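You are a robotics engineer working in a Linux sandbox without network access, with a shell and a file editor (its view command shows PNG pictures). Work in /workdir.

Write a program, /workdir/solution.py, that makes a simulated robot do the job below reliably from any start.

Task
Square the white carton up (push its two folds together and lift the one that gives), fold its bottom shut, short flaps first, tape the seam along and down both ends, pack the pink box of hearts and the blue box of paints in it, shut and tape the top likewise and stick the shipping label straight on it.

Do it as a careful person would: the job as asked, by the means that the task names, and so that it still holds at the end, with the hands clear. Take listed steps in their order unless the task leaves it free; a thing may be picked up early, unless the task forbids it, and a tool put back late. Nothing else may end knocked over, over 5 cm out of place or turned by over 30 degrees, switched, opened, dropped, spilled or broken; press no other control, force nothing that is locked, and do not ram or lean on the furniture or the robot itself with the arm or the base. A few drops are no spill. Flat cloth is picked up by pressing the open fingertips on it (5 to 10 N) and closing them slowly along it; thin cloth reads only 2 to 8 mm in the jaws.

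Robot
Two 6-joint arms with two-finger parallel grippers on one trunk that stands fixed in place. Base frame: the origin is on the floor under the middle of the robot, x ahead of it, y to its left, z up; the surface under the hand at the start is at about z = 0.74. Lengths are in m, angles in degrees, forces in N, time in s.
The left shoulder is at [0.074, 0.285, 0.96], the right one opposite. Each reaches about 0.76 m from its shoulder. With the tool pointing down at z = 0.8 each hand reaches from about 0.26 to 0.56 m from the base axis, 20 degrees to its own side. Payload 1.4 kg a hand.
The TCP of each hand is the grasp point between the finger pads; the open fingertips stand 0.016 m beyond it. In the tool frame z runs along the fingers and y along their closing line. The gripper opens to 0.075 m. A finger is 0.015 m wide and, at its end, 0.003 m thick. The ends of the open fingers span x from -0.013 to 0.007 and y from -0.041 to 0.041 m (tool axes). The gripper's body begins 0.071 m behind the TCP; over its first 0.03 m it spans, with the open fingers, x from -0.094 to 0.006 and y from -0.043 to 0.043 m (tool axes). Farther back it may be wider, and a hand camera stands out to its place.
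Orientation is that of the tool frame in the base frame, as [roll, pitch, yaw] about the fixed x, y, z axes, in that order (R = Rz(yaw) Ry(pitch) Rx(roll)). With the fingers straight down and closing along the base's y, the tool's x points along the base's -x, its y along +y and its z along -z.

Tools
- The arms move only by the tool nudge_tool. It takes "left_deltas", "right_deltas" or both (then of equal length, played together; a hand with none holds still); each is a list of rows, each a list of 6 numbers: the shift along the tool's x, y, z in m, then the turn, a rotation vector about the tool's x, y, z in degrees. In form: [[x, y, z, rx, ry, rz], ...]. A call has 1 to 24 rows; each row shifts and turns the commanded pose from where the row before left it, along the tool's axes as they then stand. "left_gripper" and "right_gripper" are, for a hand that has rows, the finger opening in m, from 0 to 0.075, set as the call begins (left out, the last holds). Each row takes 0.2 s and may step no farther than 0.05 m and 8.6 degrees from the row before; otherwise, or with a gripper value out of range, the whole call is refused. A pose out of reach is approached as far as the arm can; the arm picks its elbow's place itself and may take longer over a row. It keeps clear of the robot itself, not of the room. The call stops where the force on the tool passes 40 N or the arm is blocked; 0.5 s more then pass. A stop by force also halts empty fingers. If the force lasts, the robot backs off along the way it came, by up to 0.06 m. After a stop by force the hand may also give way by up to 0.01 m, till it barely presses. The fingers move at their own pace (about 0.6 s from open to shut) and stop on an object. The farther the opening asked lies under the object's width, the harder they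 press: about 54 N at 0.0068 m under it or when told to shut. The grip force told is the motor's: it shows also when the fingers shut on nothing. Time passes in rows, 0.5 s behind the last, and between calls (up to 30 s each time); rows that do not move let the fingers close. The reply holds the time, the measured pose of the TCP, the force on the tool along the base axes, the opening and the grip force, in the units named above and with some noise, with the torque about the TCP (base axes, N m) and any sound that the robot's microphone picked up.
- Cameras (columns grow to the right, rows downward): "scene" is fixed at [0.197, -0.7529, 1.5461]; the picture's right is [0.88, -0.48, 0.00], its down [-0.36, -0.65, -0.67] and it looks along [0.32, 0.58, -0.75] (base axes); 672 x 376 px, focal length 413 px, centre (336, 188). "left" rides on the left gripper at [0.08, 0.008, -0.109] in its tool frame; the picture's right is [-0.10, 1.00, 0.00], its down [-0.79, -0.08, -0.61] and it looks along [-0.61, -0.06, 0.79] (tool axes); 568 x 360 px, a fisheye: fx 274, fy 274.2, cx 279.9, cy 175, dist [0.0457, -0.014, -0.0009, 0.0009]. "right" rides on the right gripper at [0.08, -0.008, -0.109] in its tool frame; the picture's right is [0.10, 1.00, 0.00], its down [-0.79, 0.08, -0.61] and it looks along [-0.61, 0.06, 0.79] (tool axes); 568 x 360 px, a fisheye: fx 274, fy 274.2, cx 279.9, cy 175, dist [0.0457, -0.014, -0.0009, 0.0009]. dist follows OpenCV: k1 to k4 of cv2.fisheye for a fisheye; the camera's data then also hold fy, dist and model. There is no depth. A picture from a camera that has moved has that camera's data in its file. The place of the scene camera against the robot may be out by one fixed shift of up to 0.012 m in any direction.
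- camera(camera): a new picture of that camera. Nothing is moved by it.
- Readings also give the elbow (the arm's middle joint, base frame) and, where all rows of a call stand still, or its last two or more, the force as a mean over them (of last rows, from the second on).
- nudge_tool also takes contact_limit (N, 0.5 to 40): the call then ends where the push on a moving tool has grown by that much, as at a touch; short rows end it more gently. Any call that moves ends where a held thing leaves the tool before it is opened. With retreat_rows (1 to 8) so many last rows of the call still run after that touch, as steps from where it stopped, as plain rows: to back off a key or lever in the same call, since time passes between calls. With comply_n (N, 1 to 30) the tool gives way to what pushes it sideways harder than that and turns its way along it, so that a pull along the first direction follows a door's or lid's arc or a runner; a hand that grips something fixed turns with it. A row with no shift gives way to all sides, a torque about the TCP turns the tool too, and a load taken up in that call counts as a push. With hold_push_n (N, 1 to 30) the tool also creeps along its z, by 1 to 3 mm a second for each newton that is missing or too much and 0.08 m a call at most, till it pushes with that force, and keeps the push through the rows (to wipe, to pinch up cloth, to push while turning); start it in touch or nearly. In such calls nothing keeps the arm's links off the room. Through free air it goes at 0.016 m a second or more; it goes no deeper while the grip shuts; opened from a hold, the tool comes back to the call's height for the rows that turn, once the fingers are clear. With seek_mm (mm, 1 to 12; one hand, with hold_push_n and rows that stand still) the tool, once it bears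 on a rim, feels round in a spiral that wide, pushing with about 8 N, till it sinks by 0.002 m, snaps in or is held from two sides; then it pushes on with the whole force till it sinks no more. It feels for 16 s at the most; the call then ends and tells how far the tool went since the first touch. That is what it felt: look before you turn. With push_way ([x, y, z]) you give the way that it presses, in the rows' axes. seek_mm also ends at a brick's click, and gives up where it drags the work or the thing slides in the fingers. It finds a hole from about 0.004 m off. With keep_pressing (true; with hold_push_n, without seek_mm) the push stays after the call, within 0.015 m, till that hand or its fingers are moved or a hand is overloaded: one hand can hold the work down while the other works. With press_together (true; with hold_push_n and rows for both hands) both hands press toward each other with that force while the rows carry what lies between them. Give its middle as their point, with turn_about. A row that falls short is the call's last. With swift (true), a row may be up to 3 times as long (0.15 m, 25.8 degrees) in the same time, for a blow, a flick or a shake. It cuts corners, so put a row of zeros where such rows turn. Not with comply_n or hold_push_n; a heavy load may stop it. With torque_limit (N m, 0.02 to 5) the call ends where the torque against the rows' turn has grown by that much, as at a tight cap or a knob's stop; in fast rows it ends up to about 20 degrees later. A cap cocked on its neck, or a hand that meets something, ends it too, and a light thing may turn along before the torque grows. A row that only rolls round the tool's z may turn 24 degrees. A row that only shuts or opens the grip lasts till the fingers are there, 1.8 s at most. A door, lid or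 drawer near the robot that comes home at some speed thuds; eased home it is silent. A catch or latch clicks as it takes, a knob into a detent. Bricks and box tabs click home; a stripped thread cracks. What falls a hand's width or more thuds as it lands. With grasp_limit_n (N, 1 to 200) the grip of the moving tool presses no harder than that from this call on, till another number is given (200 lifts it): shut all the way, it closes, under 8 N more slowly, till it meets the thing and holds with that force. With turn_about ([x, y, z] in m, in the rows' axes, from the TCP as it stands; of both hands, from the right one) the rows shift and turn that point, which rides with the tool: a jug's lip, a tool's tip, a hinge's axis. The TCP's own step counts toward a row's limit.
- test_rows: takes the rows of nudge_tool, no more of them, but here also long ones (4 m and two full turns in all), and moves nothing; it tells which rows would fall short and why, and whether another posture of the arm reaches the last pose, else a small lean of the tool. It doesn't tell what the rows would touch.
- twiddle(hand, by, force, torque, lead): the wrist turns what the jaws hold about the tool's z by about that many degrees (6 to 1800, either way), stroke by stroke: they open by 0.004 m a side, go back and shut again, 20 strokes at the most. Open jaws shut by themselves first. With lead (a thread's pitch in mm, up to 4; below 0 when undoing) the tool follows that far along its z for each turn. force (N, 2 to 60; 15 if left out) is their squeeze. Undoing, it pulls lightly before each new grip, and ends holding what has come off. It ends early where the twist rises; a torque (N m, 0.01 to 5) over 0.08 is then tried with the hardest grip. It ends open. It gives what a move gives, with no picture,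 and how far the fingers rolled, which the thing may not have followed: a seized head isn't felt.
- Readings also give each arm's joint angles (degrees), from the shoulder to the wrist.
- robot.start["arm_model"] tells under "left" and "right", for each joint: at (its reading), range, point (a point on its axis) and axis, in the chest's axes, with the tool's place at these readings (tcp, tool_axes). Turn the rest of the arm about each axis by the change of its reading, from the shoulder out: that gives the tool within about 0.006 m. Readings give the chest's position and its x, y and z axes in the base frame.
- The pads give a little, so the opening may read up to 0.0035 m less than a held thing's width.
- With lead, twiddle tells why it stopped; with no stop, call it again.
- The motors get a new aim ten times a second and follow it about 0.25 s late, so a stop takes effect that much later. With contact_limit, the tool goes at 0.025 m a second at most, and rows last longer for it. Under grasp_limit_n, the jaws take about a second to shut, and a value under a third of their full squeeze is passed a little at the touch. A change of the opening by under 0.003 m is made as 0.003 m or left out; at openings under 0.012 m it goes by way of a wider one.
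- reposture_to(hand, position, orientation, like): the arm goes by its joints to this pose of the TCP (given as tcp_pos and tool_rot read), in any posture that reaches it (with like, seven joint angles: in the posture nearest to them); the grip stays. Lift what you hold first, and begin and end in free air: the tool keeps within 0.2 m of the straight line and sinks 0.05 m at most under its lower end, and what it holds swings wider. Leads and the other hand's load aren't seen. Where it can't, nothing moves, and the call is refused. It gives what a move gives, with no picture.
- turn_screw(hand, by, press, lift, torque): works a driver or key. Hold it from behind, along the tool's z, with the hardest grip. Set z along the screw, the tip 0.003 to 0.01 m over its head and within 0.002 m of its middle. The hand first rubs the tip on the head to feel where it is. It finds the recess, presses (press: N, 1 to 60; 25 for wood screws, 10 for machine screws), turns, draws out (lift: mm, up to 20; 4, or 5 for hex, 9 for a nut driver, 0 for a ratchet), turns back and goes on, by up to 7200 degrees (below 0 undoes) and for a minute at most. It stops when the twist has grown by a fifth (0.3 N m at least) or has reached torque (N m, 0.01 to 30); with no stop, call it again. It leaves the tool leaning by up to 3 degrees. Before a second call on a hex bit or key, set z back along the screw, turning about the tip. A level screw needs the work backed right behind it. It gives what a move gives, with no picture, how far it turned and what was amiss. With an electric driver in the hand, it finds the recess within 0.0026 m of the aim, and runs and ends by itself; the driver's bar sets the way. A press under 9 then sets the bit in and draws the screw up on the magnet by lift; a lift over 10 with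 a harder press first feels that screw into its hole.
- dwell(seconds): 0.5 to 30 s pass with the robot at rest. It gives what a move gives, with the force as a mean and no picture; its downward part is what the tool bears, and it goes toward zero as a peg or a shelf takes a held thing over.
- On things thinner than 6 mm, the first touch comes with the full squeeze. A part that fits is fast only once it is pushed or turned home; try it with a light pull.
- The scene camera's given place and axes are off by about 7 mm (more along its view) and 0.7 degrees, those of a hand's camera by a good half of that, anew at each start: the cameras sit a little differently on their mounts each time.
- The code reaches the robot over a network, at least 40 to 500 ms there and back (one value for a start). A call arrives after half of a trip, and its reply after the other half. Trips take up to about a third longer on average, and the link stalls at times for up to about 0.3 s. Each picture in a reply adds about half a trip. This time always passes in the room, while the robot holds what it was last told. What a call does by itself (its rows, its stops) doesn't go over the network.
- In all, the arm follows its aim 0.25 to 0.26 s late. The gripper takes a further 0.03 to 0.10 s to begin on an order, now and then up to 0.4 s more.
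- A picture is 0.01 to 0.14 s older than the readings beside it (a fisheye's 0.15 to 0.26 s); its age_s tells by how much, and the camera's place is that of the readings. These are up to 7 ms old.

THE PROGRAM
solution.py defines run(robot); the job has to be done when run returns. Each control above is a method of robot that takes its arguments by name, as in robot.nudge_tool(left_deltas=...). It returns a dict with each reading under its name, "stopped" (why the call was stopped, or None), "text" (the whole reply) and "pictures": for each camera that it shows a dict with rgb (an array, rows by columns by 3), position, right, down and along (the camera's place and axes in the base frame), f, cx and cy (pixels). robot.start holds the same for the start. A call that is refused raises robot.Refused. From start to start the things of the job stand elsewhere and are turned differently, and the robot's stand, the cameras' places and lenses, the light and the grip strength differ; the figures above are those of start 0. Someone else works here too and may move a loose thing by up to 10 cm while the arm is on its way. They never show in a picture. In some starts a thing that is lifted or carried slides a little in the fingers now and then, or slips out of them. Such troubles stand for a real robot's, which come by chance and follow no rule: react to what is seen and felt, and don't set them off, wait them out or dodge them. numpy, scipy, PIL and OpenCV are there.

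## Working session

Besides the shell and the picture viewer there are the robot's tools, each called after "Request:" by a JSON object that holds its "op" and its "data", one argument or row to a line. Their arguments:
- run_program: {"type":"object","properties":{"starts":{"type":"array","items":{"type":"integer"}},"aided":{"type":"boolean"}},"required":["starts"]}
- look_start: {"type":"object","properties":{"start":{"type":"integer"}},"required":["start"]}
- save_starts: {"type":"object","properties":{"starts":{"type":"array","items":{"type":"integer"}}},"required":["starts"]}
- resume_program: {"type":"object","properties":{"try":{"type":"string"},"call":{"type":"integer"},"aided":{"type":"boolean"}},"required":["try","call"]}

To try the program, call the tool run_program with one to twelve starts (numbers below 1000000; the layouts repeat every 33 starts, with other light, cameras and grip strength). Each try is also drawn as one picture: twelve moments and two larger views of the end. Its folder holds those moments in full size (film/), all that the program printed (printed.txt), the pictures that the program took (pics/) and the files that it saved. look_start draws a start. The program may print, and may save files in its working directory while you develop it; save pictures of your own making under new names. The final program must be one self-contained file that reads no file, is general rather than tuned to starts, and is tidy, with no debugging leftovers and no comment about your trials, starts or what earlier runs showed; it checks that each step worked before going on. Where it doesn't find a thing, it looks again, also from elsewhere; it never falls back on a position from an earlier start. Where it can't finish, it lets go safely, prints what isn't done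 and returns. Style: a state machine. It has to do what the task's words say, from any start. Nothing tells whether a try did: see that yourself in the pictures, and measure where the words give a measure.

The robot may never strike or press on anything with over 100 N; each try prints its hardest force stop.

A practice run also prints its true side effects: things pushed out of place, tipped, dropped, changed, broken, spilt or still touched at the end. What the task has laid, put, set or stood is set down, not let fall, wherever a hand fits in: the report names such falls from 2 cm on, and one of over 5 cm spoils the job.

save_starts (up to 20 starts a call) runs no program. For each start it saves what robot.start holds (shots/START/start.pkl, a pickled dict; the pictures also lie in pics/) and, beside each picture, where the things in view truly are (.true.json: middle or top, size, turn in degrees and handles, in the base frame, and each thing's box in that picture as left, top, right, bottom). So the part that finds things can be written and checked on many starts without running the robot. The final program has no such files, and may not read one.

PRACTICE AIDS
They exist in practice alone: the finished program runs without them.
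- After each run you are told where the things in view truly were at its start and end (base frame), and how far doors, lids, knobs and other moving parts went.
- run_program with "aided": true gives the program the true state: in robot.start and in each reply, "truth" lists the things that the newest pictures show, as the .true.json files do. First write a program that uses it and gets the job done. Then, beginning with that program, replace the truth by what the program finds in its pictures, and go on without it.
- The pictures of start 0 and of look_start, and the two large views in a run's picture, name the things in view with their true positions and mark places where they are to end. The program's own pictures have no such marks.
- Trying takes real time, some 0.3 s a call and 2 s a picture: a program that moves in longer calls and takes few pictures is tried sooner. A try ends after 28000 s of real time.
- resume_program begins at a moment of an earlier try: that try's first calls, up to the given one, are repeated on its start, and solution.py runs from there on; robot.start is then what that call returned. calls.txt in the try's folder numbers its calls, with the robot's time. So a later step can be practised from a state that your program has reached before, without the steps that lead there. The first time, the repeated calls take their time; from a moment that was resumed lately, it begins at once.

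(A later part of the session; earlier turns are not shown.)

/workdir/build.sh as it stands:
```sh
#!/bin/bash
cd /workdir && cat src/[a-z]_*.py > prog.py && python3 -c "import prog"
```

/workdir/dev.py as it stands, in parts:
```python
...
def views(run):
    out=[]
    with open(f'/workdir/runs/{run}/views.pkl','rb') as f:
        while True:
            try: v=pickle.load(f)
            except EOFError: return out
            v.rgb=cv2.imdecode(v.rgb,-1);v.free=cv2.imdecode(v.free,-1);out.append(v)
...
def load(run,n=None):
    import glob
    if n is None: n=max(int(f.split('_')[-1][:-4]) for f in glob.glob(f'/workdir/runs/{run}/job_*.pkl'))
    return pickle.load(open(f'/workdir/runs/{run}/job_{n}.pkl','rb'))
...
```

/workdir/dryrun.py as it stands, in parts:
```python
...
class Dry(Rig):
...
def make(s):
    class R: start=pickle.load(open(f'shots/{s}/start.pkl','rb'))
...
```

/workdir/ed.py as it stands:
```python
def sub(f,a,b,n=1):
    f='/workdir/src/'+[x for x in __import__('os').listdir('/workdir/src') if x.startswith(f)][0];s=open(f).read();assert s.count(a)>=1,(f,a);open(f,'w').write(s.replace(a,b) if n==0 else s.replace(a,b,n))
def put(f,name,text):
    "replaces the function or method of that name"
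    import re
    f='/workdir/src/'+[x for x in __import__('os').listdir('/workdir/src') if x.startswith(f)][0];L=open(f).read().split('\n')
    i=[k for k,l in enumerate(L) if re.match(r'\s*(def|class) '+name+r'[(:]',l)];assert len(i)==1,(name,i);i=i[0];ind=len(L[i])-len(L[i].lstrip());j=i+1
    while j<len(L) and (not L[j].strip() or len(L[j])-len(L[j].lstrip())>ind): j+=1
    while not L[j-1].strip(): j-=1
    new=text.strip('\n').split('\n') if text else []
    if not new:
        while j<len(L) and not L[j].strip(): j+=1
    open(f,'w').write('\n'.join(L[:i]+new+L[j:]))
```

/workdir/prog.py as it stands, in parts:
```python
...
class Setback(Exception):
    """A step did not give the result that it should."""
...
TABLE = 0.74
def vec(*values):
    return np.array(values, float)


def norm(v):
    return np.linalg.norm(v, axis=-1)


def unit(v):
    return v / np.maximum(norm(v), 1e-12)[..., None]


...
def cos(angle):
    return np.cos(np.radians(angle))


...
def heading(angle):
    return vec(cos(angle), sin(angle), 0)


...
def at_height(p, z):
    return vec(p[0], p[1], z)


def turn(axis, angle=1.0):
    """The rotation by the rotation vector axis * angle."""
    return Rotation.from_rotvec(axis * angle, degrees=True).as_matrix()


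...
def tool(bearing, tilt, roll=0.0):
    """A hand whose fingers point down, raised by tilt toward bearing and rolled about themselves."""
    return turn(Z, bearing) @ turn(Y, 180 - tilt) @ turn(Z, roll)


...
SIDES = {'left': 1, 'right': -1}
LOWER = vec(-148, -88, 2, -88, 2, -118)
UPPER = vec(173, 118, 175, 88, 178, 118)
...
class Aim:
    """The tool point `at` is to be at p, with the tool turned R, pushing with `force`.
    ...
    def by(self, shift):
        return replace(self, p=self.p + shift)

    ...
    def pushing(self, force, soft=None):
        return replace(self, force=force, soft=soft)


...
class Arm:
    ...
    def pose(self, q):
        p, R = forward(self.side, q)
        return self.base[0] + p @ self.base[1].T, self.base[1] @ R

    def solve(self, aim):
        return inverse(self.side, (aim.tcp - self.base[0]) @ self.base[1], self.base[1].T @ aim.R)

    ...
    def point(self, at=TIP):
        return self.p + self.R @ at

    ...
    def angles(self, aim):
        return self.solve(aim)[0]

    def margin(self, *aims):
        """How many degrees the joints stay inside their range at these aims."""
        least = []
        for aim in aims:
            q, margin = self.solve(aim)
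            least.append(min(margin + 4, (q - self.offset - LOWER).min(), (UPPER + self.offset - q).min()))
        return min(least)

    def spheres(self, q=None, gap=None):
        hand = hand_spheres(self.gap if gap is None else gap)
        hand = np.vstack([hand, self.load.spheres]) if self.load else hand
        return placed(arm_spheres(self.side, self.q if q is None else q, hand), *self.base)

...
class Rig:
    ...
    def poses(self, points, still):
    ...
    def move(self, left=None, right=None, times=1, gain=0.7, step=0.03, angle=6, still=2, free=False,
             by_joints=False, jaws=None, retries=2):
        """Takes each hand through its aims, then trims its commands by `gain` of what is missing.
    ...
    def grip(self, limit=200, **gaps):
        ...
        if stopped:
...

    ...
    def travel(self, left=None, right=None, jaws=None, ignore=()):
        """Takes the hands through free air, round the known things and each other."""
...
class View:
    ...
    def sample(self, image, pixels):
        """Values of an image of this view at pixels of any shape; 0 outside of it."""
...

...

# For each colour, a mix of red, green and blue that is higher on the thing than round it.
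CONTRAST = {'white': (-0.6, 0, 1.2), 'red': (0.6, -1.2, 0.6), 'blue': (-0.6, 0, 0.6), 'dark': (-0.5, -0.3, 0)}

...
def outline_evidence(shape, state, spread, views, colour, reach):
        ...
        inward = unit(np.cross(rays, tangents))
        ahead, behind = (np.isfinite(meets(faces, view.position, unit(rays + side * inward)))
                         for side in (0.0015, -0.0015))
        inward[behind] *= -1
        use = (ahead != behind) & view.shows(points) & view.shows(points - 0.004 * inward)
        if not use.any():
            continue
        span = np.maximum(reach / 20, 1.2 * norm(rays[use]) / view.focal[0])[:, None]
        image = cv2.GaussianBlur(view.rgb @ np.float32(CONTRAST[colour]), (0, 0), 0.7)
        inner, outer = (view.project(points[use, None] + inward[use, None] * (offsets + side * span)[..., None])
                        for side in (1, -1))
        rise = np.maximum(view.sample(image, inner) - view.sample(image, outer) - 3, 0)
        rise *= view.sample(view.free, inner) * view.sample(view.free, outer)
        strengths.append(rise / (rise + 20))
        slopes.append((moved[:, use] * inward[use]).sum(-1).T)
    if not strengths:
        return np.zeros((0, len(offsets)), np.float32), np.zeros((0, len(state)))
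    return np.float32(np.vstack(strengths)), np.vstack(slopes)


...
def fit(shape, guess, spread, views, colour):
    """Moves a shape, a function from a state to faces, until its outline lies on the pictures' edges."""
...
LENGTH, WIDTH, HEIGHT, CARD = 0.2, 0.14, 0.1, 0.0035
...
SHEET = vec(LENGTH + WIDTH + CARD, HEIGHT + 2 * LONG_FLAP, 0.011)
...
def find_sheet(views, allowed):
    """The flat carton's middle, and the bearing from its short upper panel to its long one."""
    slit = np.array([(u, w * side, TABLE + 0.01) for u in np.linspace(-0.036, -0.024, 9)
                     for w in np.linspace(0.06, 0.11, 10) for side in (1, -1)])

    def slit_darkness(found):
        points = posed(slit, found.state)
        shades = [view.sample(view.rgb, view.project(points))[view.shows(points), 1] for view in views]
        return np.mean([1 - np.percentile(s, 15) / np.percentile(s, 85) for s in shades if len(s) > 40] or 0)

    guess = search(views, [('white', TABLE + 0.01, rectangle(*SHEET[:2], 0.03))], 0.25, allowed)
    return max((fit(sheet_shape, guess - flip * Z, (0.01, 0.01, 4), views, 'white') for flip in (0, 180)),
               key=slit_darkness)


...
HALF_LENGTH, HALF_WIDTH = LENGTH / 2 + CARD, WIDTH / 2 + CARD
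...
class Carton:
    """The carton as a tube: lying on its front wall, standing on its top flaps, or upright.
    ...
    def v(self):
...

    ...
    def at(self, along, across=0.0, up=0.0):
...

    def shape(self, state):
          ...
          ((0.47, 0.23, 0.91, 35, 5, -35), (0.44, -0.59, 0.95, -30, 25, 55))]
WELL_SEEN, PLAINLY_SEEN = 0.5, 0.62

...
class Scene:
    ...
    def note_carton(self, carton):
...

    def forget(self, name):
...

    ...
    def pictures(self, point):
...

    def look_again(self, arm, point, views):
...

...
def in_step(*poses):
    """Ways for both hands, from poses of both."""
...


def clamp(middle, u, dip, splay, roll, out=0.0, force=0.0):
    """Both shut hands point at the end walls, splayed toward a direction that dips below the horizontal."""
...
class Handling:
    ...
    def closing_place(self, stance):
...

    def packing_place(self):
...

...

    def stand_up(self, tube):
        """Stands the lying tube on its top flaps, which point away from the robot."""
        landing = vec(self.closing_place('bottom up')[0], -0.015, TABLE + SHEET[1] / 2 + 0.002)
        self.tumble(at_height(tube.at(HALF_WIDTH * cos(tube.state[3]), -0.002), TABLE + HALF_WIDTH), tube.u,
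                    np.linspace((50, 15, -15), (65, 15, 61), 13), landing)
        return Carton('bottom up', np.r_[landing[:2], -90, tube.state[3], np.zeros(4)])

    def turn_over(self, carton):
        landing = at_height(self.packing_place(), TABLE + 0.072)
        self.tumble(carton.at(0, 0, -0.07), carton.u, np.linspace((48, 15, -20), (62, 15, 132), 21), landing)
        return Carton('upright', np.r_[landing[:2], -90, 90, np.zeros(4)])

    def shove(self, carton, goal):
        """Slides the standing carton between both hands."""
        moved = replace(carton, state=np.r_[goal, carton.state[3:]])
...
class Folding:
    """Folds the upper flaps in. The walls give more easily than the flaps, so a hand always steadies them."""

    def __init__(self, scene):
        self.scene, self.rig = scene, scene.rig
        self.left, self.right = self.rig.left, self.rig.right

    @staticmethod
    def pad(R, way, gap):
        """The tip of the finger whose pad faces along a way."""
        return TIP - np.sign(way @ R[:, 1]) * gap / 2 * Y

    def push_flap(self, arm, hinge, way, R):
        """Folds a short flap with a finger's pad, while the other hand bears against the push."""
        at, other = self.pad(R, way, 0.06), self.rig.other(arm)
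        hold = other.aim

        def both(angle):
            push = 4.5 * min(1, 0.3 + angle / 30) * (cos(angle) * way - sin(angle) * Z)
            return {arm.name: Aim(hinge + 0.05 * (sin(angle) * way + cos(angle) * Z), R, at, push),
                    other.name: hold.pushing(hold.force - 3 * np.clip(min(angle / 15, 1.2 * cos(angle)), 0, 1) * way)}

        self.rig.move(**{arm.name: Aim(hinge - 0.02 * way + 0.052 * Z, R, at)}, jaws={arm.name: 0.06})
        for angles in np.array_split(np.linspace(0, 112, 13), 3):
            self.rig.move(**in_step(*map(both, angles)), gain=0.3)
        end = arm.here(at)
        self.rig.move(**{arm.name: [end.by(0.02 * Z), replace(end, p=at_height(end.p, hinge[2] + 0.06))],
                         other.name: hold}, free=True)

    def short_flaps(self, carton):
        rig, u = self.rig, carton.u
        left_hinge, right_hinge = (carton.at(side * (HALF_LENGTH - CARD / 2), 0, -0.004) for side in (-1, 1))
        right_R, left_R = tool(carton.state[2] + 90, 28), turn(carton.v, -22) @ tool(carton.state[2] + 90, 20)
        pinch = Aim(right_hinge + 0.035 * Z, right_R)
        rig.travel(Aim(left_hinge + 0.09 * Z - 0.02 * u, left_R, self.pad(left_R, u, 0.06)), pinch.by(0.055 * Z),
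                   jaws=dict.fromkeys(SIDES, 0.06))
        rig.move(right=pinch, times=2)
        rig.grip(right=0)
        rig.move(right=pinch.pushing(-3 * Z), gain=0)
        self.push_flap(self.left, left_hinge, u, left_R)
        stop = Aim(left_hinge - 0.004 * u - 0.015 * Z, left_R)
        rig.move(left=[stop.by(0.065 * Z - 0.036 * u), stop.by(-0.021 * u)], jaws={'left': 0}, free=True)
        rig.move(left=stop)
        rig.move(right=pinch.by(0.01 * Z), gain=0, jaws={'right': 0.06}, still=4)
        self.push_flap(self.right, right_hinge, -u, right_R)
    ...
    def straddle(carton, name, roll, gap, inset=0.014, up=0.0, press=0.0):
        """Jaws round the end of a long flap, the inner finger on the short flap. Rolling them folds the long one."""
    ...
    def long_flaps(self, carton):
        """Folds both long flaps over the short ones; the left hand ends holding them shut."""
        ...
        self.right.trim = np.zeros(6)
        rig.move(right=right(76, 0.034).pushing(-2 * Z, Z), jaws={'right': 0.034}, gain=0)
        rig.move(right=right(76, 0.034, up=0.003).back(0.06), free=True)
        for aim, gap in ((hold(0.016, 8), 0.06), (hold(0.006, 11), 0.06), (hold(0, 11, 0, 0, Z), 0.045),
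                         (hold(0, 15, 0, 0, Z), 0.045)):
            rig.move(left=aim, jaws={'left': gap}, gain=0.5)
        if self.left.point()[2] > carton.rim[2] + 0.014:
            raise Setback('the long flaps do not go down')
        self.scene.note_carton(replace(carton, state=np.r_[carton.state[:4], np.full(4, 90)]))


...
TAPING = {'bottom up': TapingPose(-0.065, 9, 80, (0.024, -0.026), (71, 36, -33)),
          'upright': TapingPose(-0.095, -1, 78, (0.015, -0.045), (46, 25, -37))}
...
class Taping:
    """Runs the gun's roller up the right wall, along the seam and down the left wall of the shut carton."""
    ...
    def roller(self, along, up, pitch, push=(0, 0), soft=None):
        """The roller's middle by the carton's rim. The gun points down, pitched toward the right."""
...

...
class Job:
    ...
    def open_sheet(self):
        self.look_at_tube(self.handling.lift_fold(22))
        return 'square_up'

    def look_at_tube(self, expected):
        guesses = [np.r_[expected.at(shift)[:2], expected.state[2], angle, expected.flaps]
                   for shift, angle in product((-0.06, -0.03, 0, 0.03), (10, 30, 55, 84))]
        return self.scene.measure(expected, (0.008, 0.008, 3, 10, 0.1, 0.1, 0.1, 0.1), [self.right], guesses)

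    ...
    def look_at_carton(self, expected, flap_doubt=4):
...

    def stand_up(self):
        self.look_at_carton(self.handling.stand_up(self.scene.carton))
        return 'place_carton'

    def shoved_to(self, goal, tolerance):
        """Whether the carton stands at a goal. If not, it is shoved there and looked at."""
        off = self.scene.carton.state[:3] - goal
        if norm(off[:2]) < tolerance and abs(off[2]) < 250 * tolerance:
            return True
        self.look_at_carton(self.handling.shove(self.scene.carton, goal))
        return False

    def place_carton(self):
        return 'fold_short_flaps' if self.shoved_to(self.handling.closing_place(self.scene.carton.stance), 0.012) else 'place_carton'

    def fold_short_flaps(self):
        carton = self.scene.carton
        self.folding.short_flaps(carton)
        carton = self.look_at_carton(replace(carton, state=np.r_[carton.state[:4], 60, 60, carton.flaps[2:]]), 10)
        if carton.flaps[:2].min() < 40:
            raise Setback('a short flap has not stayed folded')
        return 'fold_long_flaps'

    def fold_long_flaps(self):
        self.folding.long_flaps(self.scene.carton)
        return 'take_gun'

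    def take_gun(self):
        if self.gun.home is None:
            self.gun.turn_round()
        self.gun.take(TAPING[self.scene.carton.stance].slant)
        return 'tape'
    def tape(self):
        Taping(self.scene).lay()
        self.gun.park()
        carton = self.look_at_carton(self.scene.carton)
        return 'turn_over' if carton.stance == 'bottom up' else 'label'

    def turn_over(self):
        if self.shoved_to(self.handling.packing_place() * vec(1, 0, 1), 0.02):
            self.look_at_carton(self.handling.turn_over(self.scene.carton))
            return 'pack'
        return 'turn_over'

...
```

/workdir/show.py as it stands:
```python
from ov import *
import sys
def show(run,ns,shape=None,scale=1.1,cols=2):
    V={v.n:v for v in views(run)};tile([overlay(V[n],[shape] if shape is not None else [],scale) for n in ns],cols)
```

Request:
{"op": "resume_program", "data": {
  "try": "067_start9",
  "call": 128,
  "aided": true
}}

```text
start 9: the program ran to its end; ended at 283 s after 40 calls; force stops 0; side effects: none; picture: runs/068_start9/film.png
truly, at the start (base frame, m): pink box of hearts middle [0.503, 0.27, 0.76], turned 41.0 degrees; white carton inside top [0.473, -0.012, 0.813], turned -112.0 degrees; blue box of paints middle [0.37, 0.251, 0.757], turned -12.0 degrees; shipping label middle [0.655, 0.244, 0.815], turned -65.0 degrees; white carton back bottom flap middle [0.381, -0.126, 0.751], turned to 0.0 degrees (shut 90.0, open 0.0); white carton right bottom flap middle [0.374, -0.155, 0.744], turned to -0.0 degrees (shut 90.0, open 0.0); white carton front bottom flap middle [0.434, 0.004, 0.742], turned to 0.0 degrees (shut 90.0, open 0.0); white carton left bottom flap middle [0.449, 0.03, 0.748], turned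 to 0.0 degrees (shut 90.0, open 0.0); white carton back wall middle [0.461, -0.158, 0.751], turned to 178.0 degrees (shut 90.0, open 0.0); white carton right wall middle [0.45, -0.187, 0.744], turned to 2.0 degrees (shut 90.0, open 0.0); white carton left wall middle [0.526, -0.001, 0.748], turned to 2.0 degrees (shut 90.0, open 0.0); white carton back top flap middle [0.541, -0.191, 0.751], turned to 0.0 degrees (shut 90.0, open 0.0); white carton right top flap middle [0.526, -0.217, 0.744], turned to -0.0 degrees (shut 90.0, open 0.0); white carton front top flap middle [0.594, -0.061, 0.742], turned to 0.0 degrees (shut 90.0, open 0.0); white carton left top flap middle [0.602, -0.032, 0.748], turned to 0.0 degrees (shut 90.0, open 0.0); label feeder middle [0.685, 0.258, 0.777], turned -65.0 degrees
truly, at the end (base frame, m): white carton middle [0.37, -0.088, 0.861], turned -47.0 degrees; pink box of hearts middle [0.348, 0.41, 0.76], turned 19.0 degrees; white carton inside top [0.423, -0.039, 0.906], turned -47.0 degrees; blue box of paints middle [0.449, 0.362, 0.757], turned -161.0 degrees; shipping label middle [0.655, 0.244, 0.815], turned -65.0 degrees; white carton front bottom flap middle [0.37, -0.088, 0.948], turned to 0.1 degrees (shut 90.0, open 0.0); white carton left bottom flap middle [0.371, 0.008, 0.944], turned to 1.1 degrees (shut 90.0, open 0.0); white carton left wall middle [0.371, 0.009, 0.861], turned to 63.7 degrees (shut 90.0, open 0.0); white carton back bottom flap middle [0.507, -0.045, 0.948], turned to 0.0 degrees (shut 90.0, open 0.0); white carton right bottom flap middle [0.507, -0.142, 0.944], turned to 0.0 degrees (shut 90.0, open 0.0); white carton left top flap middle [0.371, 0.009, 0.779], turned to 0.0 degrees (shut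 90.0, open 0.0); white carton right wall middle [0.507, -0.142, 0.861], turned to 63.7 degrees (shut 90.0, open 0.0); white carton back wall middle [0.507, -0.045, 0.861], turned to 116.3 degrees (shut 90.0, open 0.0); white carton front top flap middle [0.371, -0.088, 0.775], turned to 0.4 degrees (shut 90.0, open 0.0); white carton right top flap middle [0.507, -0.142, 0.779], turned to -0.0 degrees (shut 90.0, open 0.0); white carton back top flap middle [0.507, -0.046, 0.775], turned to 0.5 degrees (shut 90.0, open 0.0)
truly, parts that move: white carton back bottom flap turns from 90 (shut) to 0 (open) degrees: 0 at the start, 0 to 0 on the way, 0 at the end; white carton right bottom flap turns from 90 (shut) to 0 (open) degrees: -0 at the start, -0 to -0 on the way, 0 at the end; white carton front bottom flap turns from 90 (shut) to 0 (open) degrees: 0 at the start, 0 to 0.1 on the way, 0.1 at the end; white carton left bottom flap turns from 90 (shut) to 0 (open) degrees: 0 at the start, 0 to 1.1 on the way, 1.1 at the end; white carton back wall turns from 90 (shut) to 0 (open) degrees: 178 at the start, 45 to 178 on the way, 116.3 at the end; white carton right wall turns from 90 (shut) to 0 (open) degrees: 2 at the start, 2 to 135 on the way, 63.7 at the end; white carton left wall turns from 90 (shut) to 0 (open) degrees: 2 at the start, 2 to 135 on the way, 63.7 at the end; white carton back top flap turns from 90 (shut) to 0 (open) degrees: 0 at the start, 0 to 0.5 on the way, 0.5 at the end
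", line 1280, in measure
    raise Setback('the carton is not as expected')
prog.Setback: the carton is not as expected
```

```bash
cd /workdir && ./lg 136 400 | head -130
```

```text
#136 tumble:1660 l e[-1 0 4] 1d F[1 -4 -1] R6 g0 r e[-3 -2 1] 1d F[2 5 -1] R6 g0 BW=95 |424 6 742 y-90 t0
#137 tumble:1660 l e[1 0 4] 1d F[0 -7 0] R9 g0 r e[3 -1 3] 1d F[0 8 -1] R8 g0 BW=96 |428 6 742 y-89 t0
#138 tumble:1666 l e[-4 1 -2] 1d F[1 -8 1] R8 g0 r e[5 0 4] 1d F[-2 5 1] R5 g0 BW=96 |423 -5 819 y-87 t3
#139 tumble:1668 l e[-4 0 -3] 1d F[0 -6 2] R6 g0 r e[4 -1 3] 1d F[-1 6 1] R6 g0 BW=96 |392 -7 824 y-87 t25
#140 tumble:1668 l e[-3 2 -4] 1d F[0 -7 2] R7 g0 r e[5 1 1] 1d F[-2 5 1] R7 g0 BW=96 |368 -7 840 y-87 t47
#141 tumble:1668 l e[-4 1 -4] 1d F[0 -7 1] R7 g0 r e[3 0 0] 1d F[-2 5 1] R6 g0 BW=96 |351 -7 864 y-87 t69
#142 tumble:1668 l e[-4 1 -2] 1d F[1 -7 2] R7 g0 r e[3 0 -1] 1d F[-1 5 1] R6 g0 BW=96 |344 -7 893 y-87 t90
#143 tumble:1669 l e[-3 0 -2] 2d F[2 -8 2] R7 g0 r e[0 0 -3] 0d F[-2 5 1] R7 g0 BW=96 |344 -5 873 y-88 t90
#144 tumble:1670 l e[-1 0 9] 1d F[1 -8 0] R10 g0 r e[1 0 6] 1d F[0 7 -1] R9 g0 BW=97 |346 -4 861 y-88 t90
#145 tumble:1671 l e[-3 1 -6] 1d F[1 -1 1] R1 g0 r e[0 2 -1] 0d F[0 -1 0] R3 g0 BW=97 |345 -4 861 y-88 t90
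#146 tumble:1673 l e[2 1 1] 0d F[0 0 0] R3 g0 r e[-3 1 -2] 1d F[0 0 0] R3 g0 BW=97 |345 -4 861 y-88 t90
   fit white slr s0.54 [428,-11,-89,89,0,0,5,-2] +- [0.6,1.3,0.3,1.6]
#150 look_again:1236 l e[-1 3 -1] 0d F[0 0 0] R1 g0 BW=97 |345 -4 861 y-88 t90
   fit white slrl s0.53 [427,-12,-90,86,0,-1,3,1] +- [0.4,0.8,0.2,0.8]
== #151 249s place_carton
#152 shove:1694 l e[-4 0 -3] 1d F[0 0 0] R1 g0 BW=97 |345 -4 861 y-88 t90
#153 shove:1694 r e[-2 2 -3] 1d F[0 -1 0] R3 g0 BW=97 |345 -4 861 y-88 t90
#154 shove:1695 l e[-1 0 -2] 0d F[0 0 1] R1 g0 r e[-5 0 -5] 1d F[0 -1 1] R2 g0 BW=97 |345 -4 861 y-88 t90
#155 shove:1696 l e[-3 -10 3] 2d F[0 -1 2] R3 g0 r e[5 12 9] 3d F[-2 0 3] R2 g0 BW=121 |365 -4 861 y-61 t90
#156 shove:1697 l e[-9 -18 11] 4d F[0 0 1] R4 g0 r e[-4 18 7] 4d F[-1 -1 2] R4 g0 BW=120 |369 -83 861 y-46 t90
#157 shove:1698 l e[-3 3 -3] 1d F[1 -1 -1] R2 g0 r e[0 2 -1] 0d F[-1 -1 1] R1 g0 BW=116 |370 -88 861 y-47 t90
   fit white slr s0.12 [430,-65,-96,96,0,1,2,2] +- [1.2,2.5,0.8,2.4]
#161 look_again:1236 l e[-6 -1 -2] 1d F[1 0 -2] R5 g0 BW=116 |370 -88 861 y-47 t90
   fit white slrl s0.09 [424,-60,-95,87,-2,2,5,2] +- [1.1,2.1,0.8,2.2]
#163 look_again:1236 r e[-5 2 -4] 1d F[0 -1 1] R2 g0 BW=116 |370 -88 861 y-47 t90
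   fit white slrlr s0.14 [411,-65,-85,91,-1,4,1,0] +- [0.7,1.6,0.5,1.1]
#165 look_again:1236 l e[1 3 1] 0d F[-1 0 1] R4 g0 BW=116 |370 -88 861 y-47 t90
   fit white slrlrl s0.10 [411,-61,-86,88,-1,4,2,-2] +- [0.7,1.5,0.5,1.0]
#167 look_again:1236 r e[1 1 -3] 0d F[-1 -1 2] R4 g0 BW=116 |370 -88 861 y-47 t90
!! SETBACK  the carton is not as expected line 1280
```

```bash
cd /workdir && cat > t13.py <<'E'
from dryrun import *
job=make(0);L,R=job.left,job.right
def sc(x,y,z,az,K):
    c=clamp(vec(x,y,z),heading(az),*K);m=min(L.margin(c['left']),R.margin(c['right']))
    lo=min((a.spheres(a.angles(c[a.name]),0)[13:,2]-a.spheres(a.angles(c[a.name]),0)[13:,3]).min() for a in (L,R))
    return m,lo-TABLE
for y,az,z in ((-0.065,-92,0.86),(-0.095,-92,0.81),(-0.095,-95,0.81),(0.02,-90,0.81)):
  print('y',y,'az',az,'z',z)
  for dip in (20,35,50,65):
    print('  dip',dip,[(roll,round(min(sc(x,y,z,az,(dip,17,roll))[0] for x in(0.39,0.46))),round(sc(0.42,y,z,az,(dip,17,roll))[1]*1e3)) for roll in (-15,10,35,60,85,110,135,160)])
E
python3 t13.py
```

```text
y -0.065 az -92 z 0.86
  dip 20 [(-15, -9, 78), (10, -3, 70), (35, 3, 41), (60, 8, 25), (85, 9, 27), (110, 9, 44), (135, 8, 74), (160, 8, 78)]
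  dip 35 [(-15, 1, 87), (10, 12, 61), (35, 11, 40), (60, 11, 34), (85, 11, 45), (110, 10, 70), (135, 10, 85), (160, 10, 74)]
  dip 50 [(-15, -1, 81), (10, 13, 55), (35, 13, 43), (60, 12, 47), (85, 12, 67), (110, 12, 93), (135, 12, 90), (160, 11, 65)]
  dip 65 [(-15, -1, 70), (10, 14, 52), (35, 14, 50), (60, 14, 64), (85, 14, 91), (110, 13, 94), (135, 13, 79), (160, 13, 59)]
y -0.095 az -92 z 0.81
  dip 20 [(-15, -23, 28), (10, -13, 20), (35, -8, -9), (60, -3, -25), (85, 1, -23), (110, 2, -6), (135, 2, 24), (160, 1, 28)]
  dip 35 [(-15, -29, 37), (10, -1, 11), (35, 8, -10), (60, 8, -16), (85, 8, -5), (110, 8, 20), (135, 8, 35), (160, 8, 24)]
  dip 50 [(-15, -28, 31), (10, 0, 5), (35, 11, -7), (60, 11, -3), (85, 11, 17), (110, 11, 43), (135, 11, 40), (160, 11, 15)]
  dip 65 [(-15, -24, 20), (10, 3, 2), (35, 13, 0), (60, 13, 14), (85, 13, 41), (110, 13, 44), (135, 13, 29), (160, 14, 9)]
y -0.095 az -95 z 0.81
  dip 20 [(-15, -13, 28), (10, -9, 20), (35, -4, -9), (60, 1, -25), (85, 5, -23), (110, 7, -6), (135, 6, 24), (160, 5, 28)]
  dip 35 [(-15, -12, 37), (10, 8, 11), (35, 9, -10), (60, 9, -16), (85, 9, -5), (110, 9, 20), (135, 9, 35), (160, 8, 24)]
  dip 50 [(-15, -14, 31), (10, 11, 5), (35, 11, -7), (60, 11, -3), (85, 11, 17), (110, 11, 43), (135, 11, 40), (160, 11, 15)]
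  dip 65 [(-15, -12, 20), (10, 13, 2), (35, 13, 0), (60, 13, 14), (85, 13, 41), (110, 13, 44), (135, 13, 29), (160, 13, 9)]
y 0.02 az -90 z 0.81
  dip 20 [(-15, -22, 28), (10, -17, 20), (35, -11, -9), (60, -5, -25), (85, -1, -23), (110, 2, -6), (135, 2, 24), (160, 1, 28)]
  dip 35 [(-15, -3, 37), (10, 3, 11), (35, 10, -10), (60, 15, -16), (85, 15, -5), (110, 15, 20), (135, 14, 35), (160, 14, 24)]
  dip 50 [(-15, 17, 31), (10, 17, 5), (35, 16, -7), (60, 16, -3), (85, 15, 17), (110, 15, 43), (135, 14, 40), (160, 14, 15)]
  dip 65 [(-15, 16, 20), (10, 16, 2), (35, 16, 0), (60, 16, 14), (85, 15, 41), (110, 15, 44), (135, 15, 29), (160, 14, 9)]
```

```bash
cd /workdir && cat > e1.py <<'E'
from ed import *
put('i','tumble','''
    def tumble(self, carton, grasp, poses, place, height, lift):
        """Lifts the carton by its end walls, turns it through poses of the clamp, and sets it down at a place."""
        rig, landing, u = self.rig, at_height(place, height), heading(place[2])
        rig.travel(**clamp(grasp + 0.01 * Z, carton.u, *poses[0] + 10 * Y, 0.025), jaws=dict.fromkeys(SIDES, 0))
        rig.move(**clamp(grasp, carton.u, *poses[0], 0.01), times=2)
        for force in (3, 7):
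            rig.move(**clamp(grasp, carton.u, *poses[0], 0, force), gain=0)
        out = norm(self.left.point() - self.right.point()) / 2 - HALF_LENGTH
        if abs(out) > 0.012:
            raise Setback('the carton is not between the hands')
        self.scene.forget('carton')
        way = [clamp(at_height(grasp + share * (landing - grasp), height + lift), unit(carton.u + share * (u - carton.u)),
                     *pose, out, 7) for share, pose in zip(np.linspace(0, 1, len(poses)), poses)]
        rig.move(**way[0], gain=0, step=0.015)
        for first in range(1, len(way), 5):
            rig.move(**in_step(*way[first:first + 5]), gain=0, step=0.015)
        for up in (0.012, -0.008):
            rig.move(**clamp(landing + up * Z, u, *poses[-1], out, 7), gain=0, step=0.015)
        rig.move(**clamp(landing, u, *poses[-1], 0.01), free=True)
        rig.move(**in_step(clamp(landing, u, *poses[-1], 0.03), clamp(landing + 0.03 * Z, u, *poses[-1] + 12 * Y, 0.05)),
                 free=True)
''')
put('i','stand_up','''
    def stand_up(self, tube):
        """Stands the lying tube on its top flaps, which point away from the robot."""
        place = self.closing_place('bottom up')
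        self.tumble(tube, at_height(tube.at(HALF_WIDTH * cos(tube.state[3]), -0.002), TABLE + HALF_WIDTH),
                    np.linspace((50, 15, -15), (65, 15, 61), 11), place, TABLE + SHEET[1] / 2 + 0.002, 0.033)
        return Carton('bottom up', np.r_[place, tube.state[3], np.zeros(4)])
''')
put('i','turn_over','''
    def turn_over(self, carton):
        place = self.packing_place()
        self.tumble(carton, carton.at(0, 0, -0.07), np.linspace((37, 15, 10), (70, 15, 153), 21), place,
                    TABLE + 0.073, 0.082)
        return Carton('upright', np.r_[place, 90, np.zeros(4)])
''')
put('i','shove','''
    def shift(self, carton, place):
        grasp = carton.at(0, 0, -0.03)
        self.tumble(carton, grasp, np.full((2, 3), (65, 15, 95)), place, grasp[2], 0.014)
        return replace(carton, state=np.r_[place, carton.state[3:]])
''')
put('z','shoved_to','')
put('z','place_carton','''
    def place_carton(self):
        carton = self.scene.carton
        goal = self.handling.closing_place(carton.stance)
        off = carton.state[:3] - goal
        if abs(off[0]) < 0.02 and abs(off[1]) < 0.012 and abs(off[2]) < 3.5:
            return 'fold_short_flaps'
        self.look_at_carton(self.handling.shift(carton, goal))
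        return 'place_carton'
''')
put('z','turn_over','''
    def turn_over(self):
        self.look_at_carton(self.handling.turn_over(self.scene.carton))
        return 'pack'
''')
E
python3 e1.py && ./build.sh; python3 - <<'E'
import sys;sys.path.insert(0,'/workdir')
from show import *
job,st,T=load('068_start9',151);c=job.scene.carton
show('068_start9',[147,148,149,151],c.shape(c.state))
E
python3 dryrun.py none 0 9 23
```

```text
SETBACK tape the right hand cannot reach [ 0.36 -0.23  0.78]
0 25s 2 2 [0.2  0.39] [  0.36  -0.08 -90.  ] [  0.4    0.32 -90.  ] [  0.28   0.32 -36.  ] margin -0 r up_right_wall:1831 | arm -6 l down_left_wall:1866 | gun -5 r tumble:1658 | pink box -6 l tumble:1672
9 29s 2 1 [0.3  0.54] [  0.43  -0.08 -90.  ] [  0.36   0.4  -72.  ] [  0.46   0.36 -72.  ] margin 1 r down_left_wall:1856
23 30s 2 2 [0.3  0.34] [  0.43  -0.08 -90.  ] [0.52 0.29 0.  ] [0.38 0.29 0.  ] margin 1 r down_left_wall:1856 | blue box -5 l tumble:1672 | gun -18 r tumble:1658 | pink box -4 l tumble:1658
```

View /workdir/v/m.png

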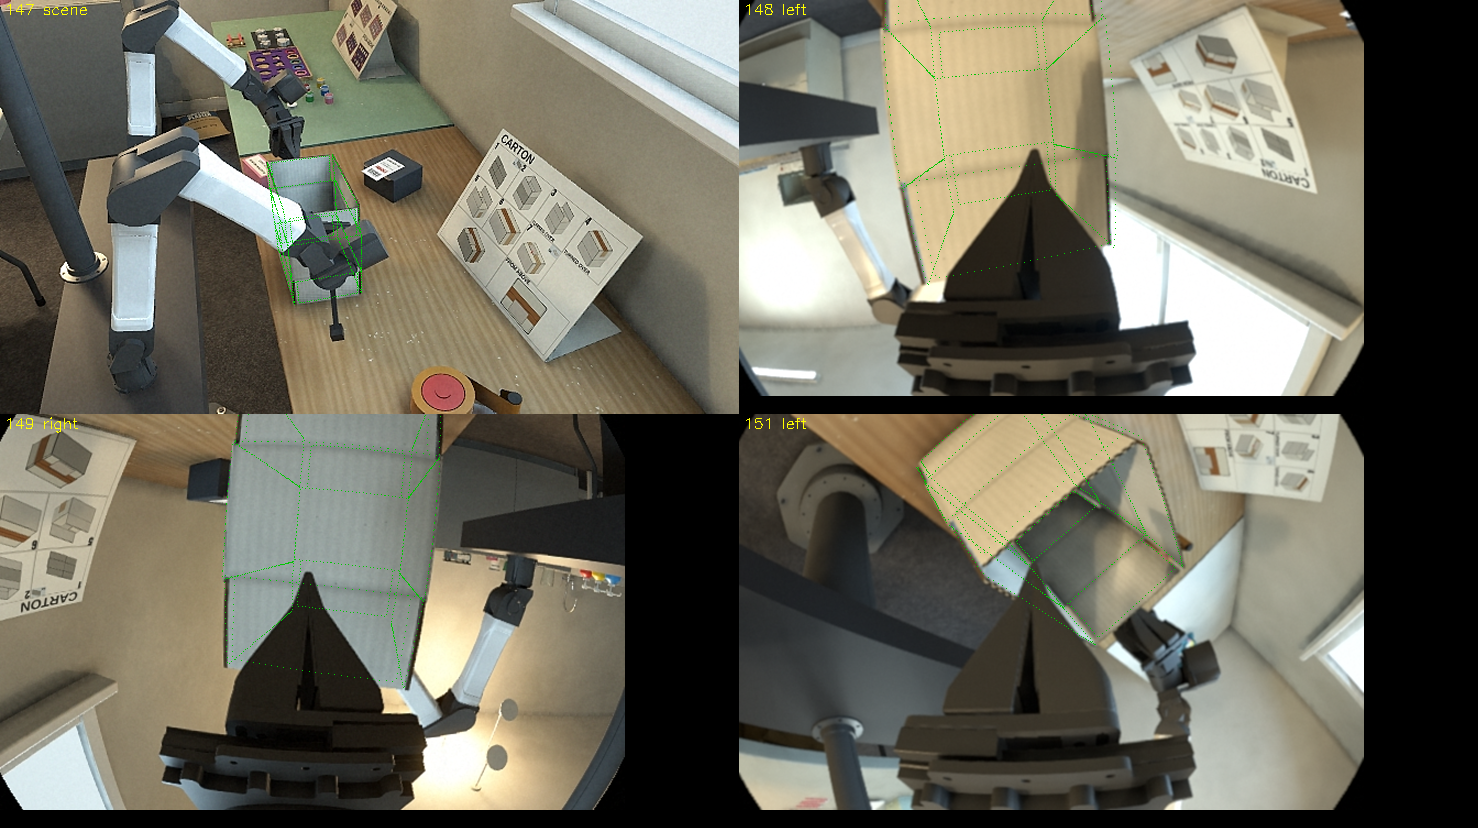

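```bash
cd /workdir && cat > e1.py <<'E'
from ed import *
sub('d',"""# For each colour, a mix of red, green and blue that is higher on the thing than round it.
CONTRAST = {'white': (-0.6, 0, 1.2), 'red': (0.6, -1.2, 0.6), 'blue': (-0.6, 0, 0.6), 'dark': (-0.5, -0.3, 0)}""",
"""# For each colour, mixes of red, green and blue of which one is higher on the thing than round it.
CONTRAST = {'white': [(-0.6, 0, 1.2)], 'red': [(0.6, -1.2, 0.6)], 'blue': [(-0.6, 0, 0.6)],
            'card': [(-0.6, 0, 1.2), (0.2, 0.3, 0), (-0.15, -0.2, 0)]}""")
sub('d',"image = cv2.GaussianBlur(view.rgb @ np.float32(CONTRAST[colour]), (0, 0), 0.7)","image = cv2.GaussianBlur(np.float32(view.rgb), (0, 0), 0.7)")
sub('d',"rise = np.maximum(view.sample(image, inner) - view.sample(image, outer) - 3, 0)","change = view.sample(image, inner) - view.sample(image, outer)\n        rise = np.maximum((change @ np.float32(CONTRAST[colour]).T).max(-1) - 3, 0)")
sub('g',"views, 'white')","views, 'card')",0)
E
python3 e1.py && ./build.sh; cat > t14.py <<'E'
from ov import *
def T(run,ns,st,state,spread):
    V={v.n:v for v in views(run)};g=[V[n] for n in ns];c=Carton(st,vec(*state));r=np.random.default_rng(1)
    for col in('white','card'):
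        o=f'{run} {ns[0]} {col}'
        for d in ((0,0,0,0),(0.015,-0.015,4,-6),(-0.02,0.01,-5,8),(0.05,0.05,20,0),(0,0.06,0,-30)):
            f=prog.fit(c.shape,c.state+np.r_[d,0,0,0,0],spread,g,col);o+=f' | {f.support:.2f} {((f.state-c.state)[:4]*[1e3,1e3,1,1]).round().astype(int)}'
        print(o)
a=(0.008,0.008,3,10,.1,.1,.1,.1);b=(0.012,0.012,5,8,4,4,4,4)
T('066_start9',[108,109,110],'lying',(0.43,0.025,-91,27,0,0,0,0),a)
T('067_start9',[126,127,128],'lying',(0.433,0.005,-90,85,0,0,0,0),a)
T('068_start9',[147,148,149],'bottom up',(0.427,-0.012,-88,83,0,0,0,0),b)
T('068_start9',[147,151],'bottom up',(0.427,-0.012,-88,83,0,0,0,0),b)
T('068_start9',[158,162,164,166],'bottom up',(0.447,-0.066,-47,64,0,0,0,0),b)
E
python3 t14.py
```

```text
066_start9 108 white | 0.87 [ 0  0 -1  2] | 0.87 [ 1  0 -1  2] | 0.87 [ 0  0 -1  2] | 0.14 [53 42 15  0] | 0.44 [  0  92   0 -24]
066_start9 108 card | 0.87 [ 0  0 -1  2] | 0.87 [ 1  0 -1  2] | 0.87 [ 0  0 -1  2] | 0.26 [35 27 13  2] | 0.42 [-1 40  0  3]
067_start9 126 white | 0.65 [ 0 -4  0  0] | 0.63 [-1 -4  0  0] | 0.65 [ 0 -4  0  0] | 0.18 [ 61  32  24 -14] | 0.31 [  0  65  -2 -18]
067_start9 126 card | 0.70 [ 0 -4  0  0] | 0.70 [ 0 -4  0  0] | 0.71 [-1 -4  0  0] | 0.29 [70  3  6 -2] | 0.69 [ 0 -3  0  0]
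068_start9 147 white | 0.54 [ 1  1 -1  6] | 0.55 [ 1  1 -1  6] | 0.54 [ 1  1 -1  7] | 0.15 [48 70 16 -8] | 0.41 [ 11  35  -1 -24]
068_start9 147 card | 0.76 [-3 -2 -2 -1] | 0.76 [-3 -2 -2 -1] | 0.76 [-3 -2 -2 -1] | 0.21 [ 49  57  18 -12] | 0.62 [  5  22  -2 -22]
068_start9 147 white | 0.58 [-1 -2 -2  2] | 0.59 [-1 -2 -2  2] | 0.61 [-2 -2 -2  3] | 0.17 [47 57 17 -2] | 0.34 [  6  31  -2 -20]
068_start9 147 card | 0.78 [-2 -2 -2  3] | 0.78 [-2 -3 -2  2] | 0.78 [-2 -2 -2  3] | 0.25 [49 52 18 -5] | 0.48 [  8  22  -1 -23]
068_start9 158 white | 0.45 [ 1 -5 -1  2] | 0.46 [ 2 -5 -2  2] | 0.45 [ 1 -5 -1  2] | 0.28 [ 25  64  32 -17] | 0.18 [ -1  28  -5 -26]
068_start9 158 card | 0.66 [ 1 -7 -1  1] | 0.66 [ 1 -7 -1  1] | 0.66 [ 1 -7 -1  1] | 0.36 [ 25  65  32 -16] | 0.45 [  2  27  -4 -31]
```

```bash
cd /workdir && cat > e1.py <<'E'
from ed import *
put('g','measure','''
    def measure(self, expected, spread, free=(), doubt=0.0012):
        """Fits the carton to new pictures, starting from how it is expected, then from guesses round that."""
        free, middle = list(free), expected.rim - 0.04 * Z
        views, guess = self.pictures(middle), expected.state
        for attempt in range(4):
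            found = fit(expected.shape, guess, spread, views, 'card')
            for noise in self.rig.random.normal(size=(6 + 8 * attempt, len(spread))):
                if found.support < PLAINLY_SEEN:
                    other = fit(expected.shape, expected.state + (2 + attempt) * noise * spread, spread, views, 'card')
                    found = max(found, other, key=lambda each: each.support)
            if found.support > WELL_SEEN and found.doubt[:2].max() < doubt:
                self.note_carton(replace(expected, state=found.state))
                return self.carton
            if not free:
                break
            views, guess = self.look_again(free[attempt % len(free)], middle, views), found.state
        raise Setback('the carton is not as expected')
''')
sub('g',"WELL_SEEN, PLAINLY_SEEN = 0.5, 0.62","WELL_SEEN, PLAINLY_SEEN = 0.6, 0.7")
put('z','look_at_tube','''
    def look_at_tube(self, expected):
        return self.scene.measure(expected, (0.008, 0.012, 3, 10, 0.1, 0.1, 0.1, 0.1), [self.right])
''')
put('z','stand_up','''
    def stand_up(self):
        self.scene.note_carton(self.handling.stand_up(self.scene.carton))
        return 'place_carton'
''')
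put('z','place_carton','''
    def look_from_above(self):
        self.folding.hover(self.scene.carton)
        return self.look_at_carton(self.scene.carton)

    def place_carton(self):
        carton = self.look_from_above()
        goal = self.handling.closing_place(carton.stance)
        off = carton.state[:3] - goal
        if abs(off[0]) < 0.015 and abs(off[1]) < 0.012 and abs(off[2]) < 3.5:
            return 'fold_short_flaps'
        self.scene.note_carton(self.handling.shift(carton, goal))
        return 'place_carton'
''')
put('z','turn_over','''
    def turn_over(self):
        self.scene.note_carton(self.handling.turn_over(self.scene.carton))
        self.look_from_above()
        return 'pack'
''')
put('z','fold_long_flaps','''
    def fold_long_flaps(self):
        carton = self.scene.carton
        self.folding.long_flaps(carton)
        self.scene.measure(replace(carton, state=np.r_[carton.state[:4], np.full(4, 90)]),
                           (0.008, 0.008, 3, 2, 0.1, 0.1, 0.1, 0.1), [self.right])
        return 'take_gun'
''')
sub('z',"        self.look_at_carton(self.scene.carton)\n        return 'place_carton'","        return 'place_carton'")
sub('j',"        self.scene.note_carton(replace(carton, state=np.r_[carton.state[:4], np.full(4, 90)]))\n","")
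put('j','short_flaps','''
    @staticmethod
    def end_hinges(carton):
        """The hinges of the short flaps, each with the way the hand is turned there."""
        forward = tool(carton.state[2] + 90, 20)
        return [(carton.at(side * (HALF_LENGTH - CARD / 2), 0, -0.004), R)
                for side, R in ((-1, turn(carton.v, -22) @ forward), (1, forward @ turn(Y, -8)))]

    def hover(self, carton):
        (left_hinge, left_R), (right_hinge, right_R) = self.end_hinges(carton)
        self.rig.travel(Aim(left_hinge + 0.095 * Z - 0.02 * carton.u, left_R, self.pad(left_R, carton.u, 0.06)),
                        Aim(right_hinge + 0.095 * Z, right_R), jaws=dict.fromkeys(SIDES, 0.06))

    def short_flaps(self, carton):
        rig, u = self.rig, carton.u
        (left_hinge, left_R), (right_hinge, right_R) = self.end_hinges(carton)
        pinch = Aim(right_hinge + 0.035 * Z, right_R)
        self.hover(carton)
        rig.move(right=pinch, times=2)
        rig.grip(right=0)
        rig.move(right=pinch.pushing(-3 * Z), gain=0)
        self.push_flap(self.left, left_hinge, u, left_R)
        stop = Aim(left_hinge - 0.004 * u - 0.015 * Z, left_R)
        rig.move(left=[stop.by(0.065 * Z - 0.036 * u), stop.by(-0.021 * u)], jaws={'left': 0}, free=True)
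        rig.move(left=stop)
        rig.move(right=pinch.by(0.01 * Z), gain=0, jaws={'right': 0.06}, still=4)
        self.push_flap(self.right, right_hinge, -u, right_R)
        rig.move([stop.by(0.005 * Z - 0.026 * u), stop.by(0.075 * Z - 0.046 * u)], pinch.by(0.055 * Z + 0.04 * u),
                 free=True)
''')
E
python3 e1.py && ./build.sh; ./rs 067_start9 128; cat > t13.py <<'E'
from dryrun import *
job=make(0);L,R=job.left,job.right
for st in('bottom up','upright'):
  for x in(0.36,0.38,0.40,0.42,0.44,0.46):
    c=Carton(st,vec(x,TAPING[st].y,-92,90,90,90,90,90));job.scene.carton=c;t=Taping(job.scene);p=t.pose.pitch
    keys=[(0.137,-0.058,-15),(0.117,-0.058,-15),(0.117,0.018,-15),(0.03,0.015,-5),(-0.06,0.015,40),(-0.086,0.015,p),(-0.125,0.015,p),(-0.117,-0.058,p),(-0.12,-0.058,34),(-0.14,0.06,34)]
    o=[]
    for k in keys:
        q,m=R.solve(t.roller(*k));d=np.r_[q-LOWER,UPPER-q];o.append(f'{R.margin(t.roller(*k)):.0f}J{d.argmin()%6+1}')
    f=job.folding
    cl=[min(job.rig.arms[h].margin(f.straddle(c,h,r,0.022)) for r in(0,40,76)) for h in SIDES]
    print(st,x,o,np.round(cl))
E
python3 t13.py
```

```text
bottom up 0.36 ['-0J3', '-0J3', '17J3', '25J3', '21J5', '20J5', '17J5', '19J5', '19J5', '19J5'] [15. 20.]
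bottom up 0.38 ['2J3', '2J3', '18J3', '27J3', '23J5', '22J5', '14J5', '17J5', '21J5', '21J5'] [14. 20.]
bottom up 0.4 ['4J3', '5J3', '20J3', '29J3', '26J5', '24J5', '11J5', '14J5', '23J5', '23J5'] [13. 20.]
bottom up 0.42 ['8J3', '8J3', '22J3', '32J3', '28J5', '26J5', '8J5', '11J5', '25J5', '25J5'] [12. 20.]
bottom up 0.44 ['11J3', '12J3', '24J3', '35J3', '30J5', '23J5', '5J3', '8J5', '27J5', '27J5'] [10. 20.]
bottom up 0.46 ['15J3', '16J3', '27J3', '38J3', '32J5', '19J5', '1J3', '4J3', '29J5', '25J5'] [ 9. 20.]
upright 0.36 ['-6J3', '-6J3', '10J3', '18J3', '15J5', '11J5', '10J5', '10J5', '13J5', '13J5'] [19. 20.]
upright 0.38 ['-3J3', '-3J3', '12J3', '20J3', '17J5', '13J5', '12J5', '12J5', '16J5', '15J5'] [17. 20.]
upright 0.4 ['1J3', '1J3', '14J3', '22J3', '20J5', '15J5', '12J5', '12J5', '18J5', '17J5'] [16. 20.]
upright 0.42 ['5J3', '5J3', '16J3', '25J3', '22J5', '16J5', '9J5', '8J5', '20J5', '19J5'] [15. 20.]
upright 0.44 ['9J3', '9J3', '19J3', '28J3', '24J5', '18J5', '5J5', '5J5', '22J5', '21J5'] [14. 20.]
upright 0.46 ['13J3', '13J3', '23J3', '31J3', '26J5', '19J5', '1J3', '1J3', '24J5', '23J5'] [13. 20.]
```

Request:
{"op": "resume_program", "data": {
  "try": "067_start9",
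  "call": 128,
  "aided": true
}}

```text
start 9: the program ran to its end; ended at 341 s after 70 calls; force stops 0; side effects: ro carton back bottom is still touched; ro carton front bottom is still touched; picture: runs/069_start9/film.png
truly, at the start (base frame, m): pink box of hearts middle [0.503, 0.27, 0.76], turned 41.0 degrees; white carton inside top [0.473, -0.012, 0.813], turned -112.0 degrees; blue box of paints middle [0.37, 0.251, 0.757], turned -12.0 degrees; shipping label middle [0.655, 0.244, 0.815], turned -65.0 degrees; white carton back bottom flap middle [0.381, -0.126, 0.751], turned to 0.0 degrees (shut 90.0, open 0.0); white carton right bottom flap middle [0.374, -0.155, 0.744], turned to -0.0 degrees (shut 90.0, open 0.0); white carton front bottom flap middle [0.434, 0.004, 0.742], turned to 0.0 degrees (shut 90.0, open 0.0); white carton left bottom flap middle [0.449, 0.03, 0.748], turned to 0.0 degrees (shut 90.0, open 0.0); white carton back wall middle [0.461, -0.158, 0.751], turned to 178.0 degrees (shut 90.0, open 0.0); white carton right wall middle [0.45, -0.187, 0.744], turned to 2.0 degrees (shut 90.0, open 0.0); white carton left wall middle [0.526, -0.001, 0.748], turned to 2.0 degrees (shut 90.0, open 0.0); white carton back top flap middle [0.541, -0.191, 0.751], turned to 0.0 degrees (shut 90.0, open 0.0); white carton right top flap middle [0.526, -0.217, 0.744], turned to -0.0 degrees (shut 90.0, open 0.0); white carton front top flap middle [0.594, -0.061, 0.742], turned to 0.0 degrees (shut 90.0, open 0.0); white carton left top flap middle [0.602, -0.032, 0.748], turned to 0.0 degrees (shut 90.0, open 0.0); label feeder middle [0.685, 0.258, 0.777], turned -65.0 degrees
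truly, at the end (base frame, m): white carton middle [0.342, -0.072, 0.861], turned -86.0 degrees; pink box of hearts middle [0.348, 0.41, 0.76], turned 19.0 degrees; white carton inside top [0.414, -0.067, 0.906], turned -86.0 degrees; blue box of paints middle [0.449, 0.362, 0.757], turned -161.0 degrees; shipping label middle [0.655, 0.244, 0.815], turned -65.0 degrees; white carton back bottom flap middle [0.451, -0.071, 0.919], turned to 78.7 degrees (shut 90.0, open 0.0); white carton front bottom flap middle [0.377, -0.069, 0.917], turned to 81.9 degrees (shut 90.0, open 0.0); white carton left bottom flap middle [0.408, -0.004, 0.909], turned to 89.5 degrees (shut 90.0, open 0.0); white carton right bottom flap middle [0.42, -0.136, 0.909], turned to 89.4 degrees (shut 90.0, open 0.0); white carton back wall middle [0.486, -0.069, 0.861], turned to 92.7 degrees (shut 90.0, open 0.0); white carton right wall middle [0.42, -0.172, 0.861], turned to 87.3 degrees (shut 90.0, open 0.0); white carton left wall middle [0.408, 0.031, 0.861], turned to 87.3 degrees (shut 90.0, open 0.0); white carton front top flap middle [0.343, -0.072, 0.775], turned to 1.3 degrees (shut 90.0, open 0.0); white carton left top flap middle [0.408, 0.031, 0.779], turned to 0.0 degrees (shut 90.0, open 0.0); white carton right top flap middle [0.42, -0.172, 0.779], turned to -0.0 degrees (shut 90.0, open 0.0); red tape gun middle [0.516, -0.443, 0.769], turned 7.0 degrees
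truly, parts that move: white carton back bottom flap turns from 90 (shut) to 0 (open) degrees: 0 at the start, -1.5 to 90.3 on the way, 78.7 at the end; white carton right bottom flap turns from 90 (shut) to 0 (open) degrees: -0 at the start, -0.3 to 123.5 on the way, 89.4 at the end; white carton front bottom flap turns from 90 (shut) to 0 (open) degrees: 0 at the start, -1.7 to 90.3 on the way, 81.9 at the end; white carton left bottom flap turns from 90 (shut) to 0 (open) degrees: 0 at the start, 0 to 132.3 on the way, 89.5 at the end; white carton back wall turns from 90 (shut) to 0 (open) degrees: 178 at the start, 90 to 178 on the way, 92.7 at the end; white carton right wall turns from 90 (shut) to 0 (open) degrees: 2 at the start, 2 to 90 on the way, 87.3 at the end; white carton left wall turns from 90 (shut) to 0 (open) degrees: 2 at the start, 2 to 90 on the way, 87.3 at the end; white carton back top flap turns from 90 (shut) to 0 (open) degrees: 0 at the start, -1 to 2.6 on the way, 1.3 at the end
opped in row 4 (left hand): the arm was blocked (hand on something outside); the commanded pose is now the measured one
```

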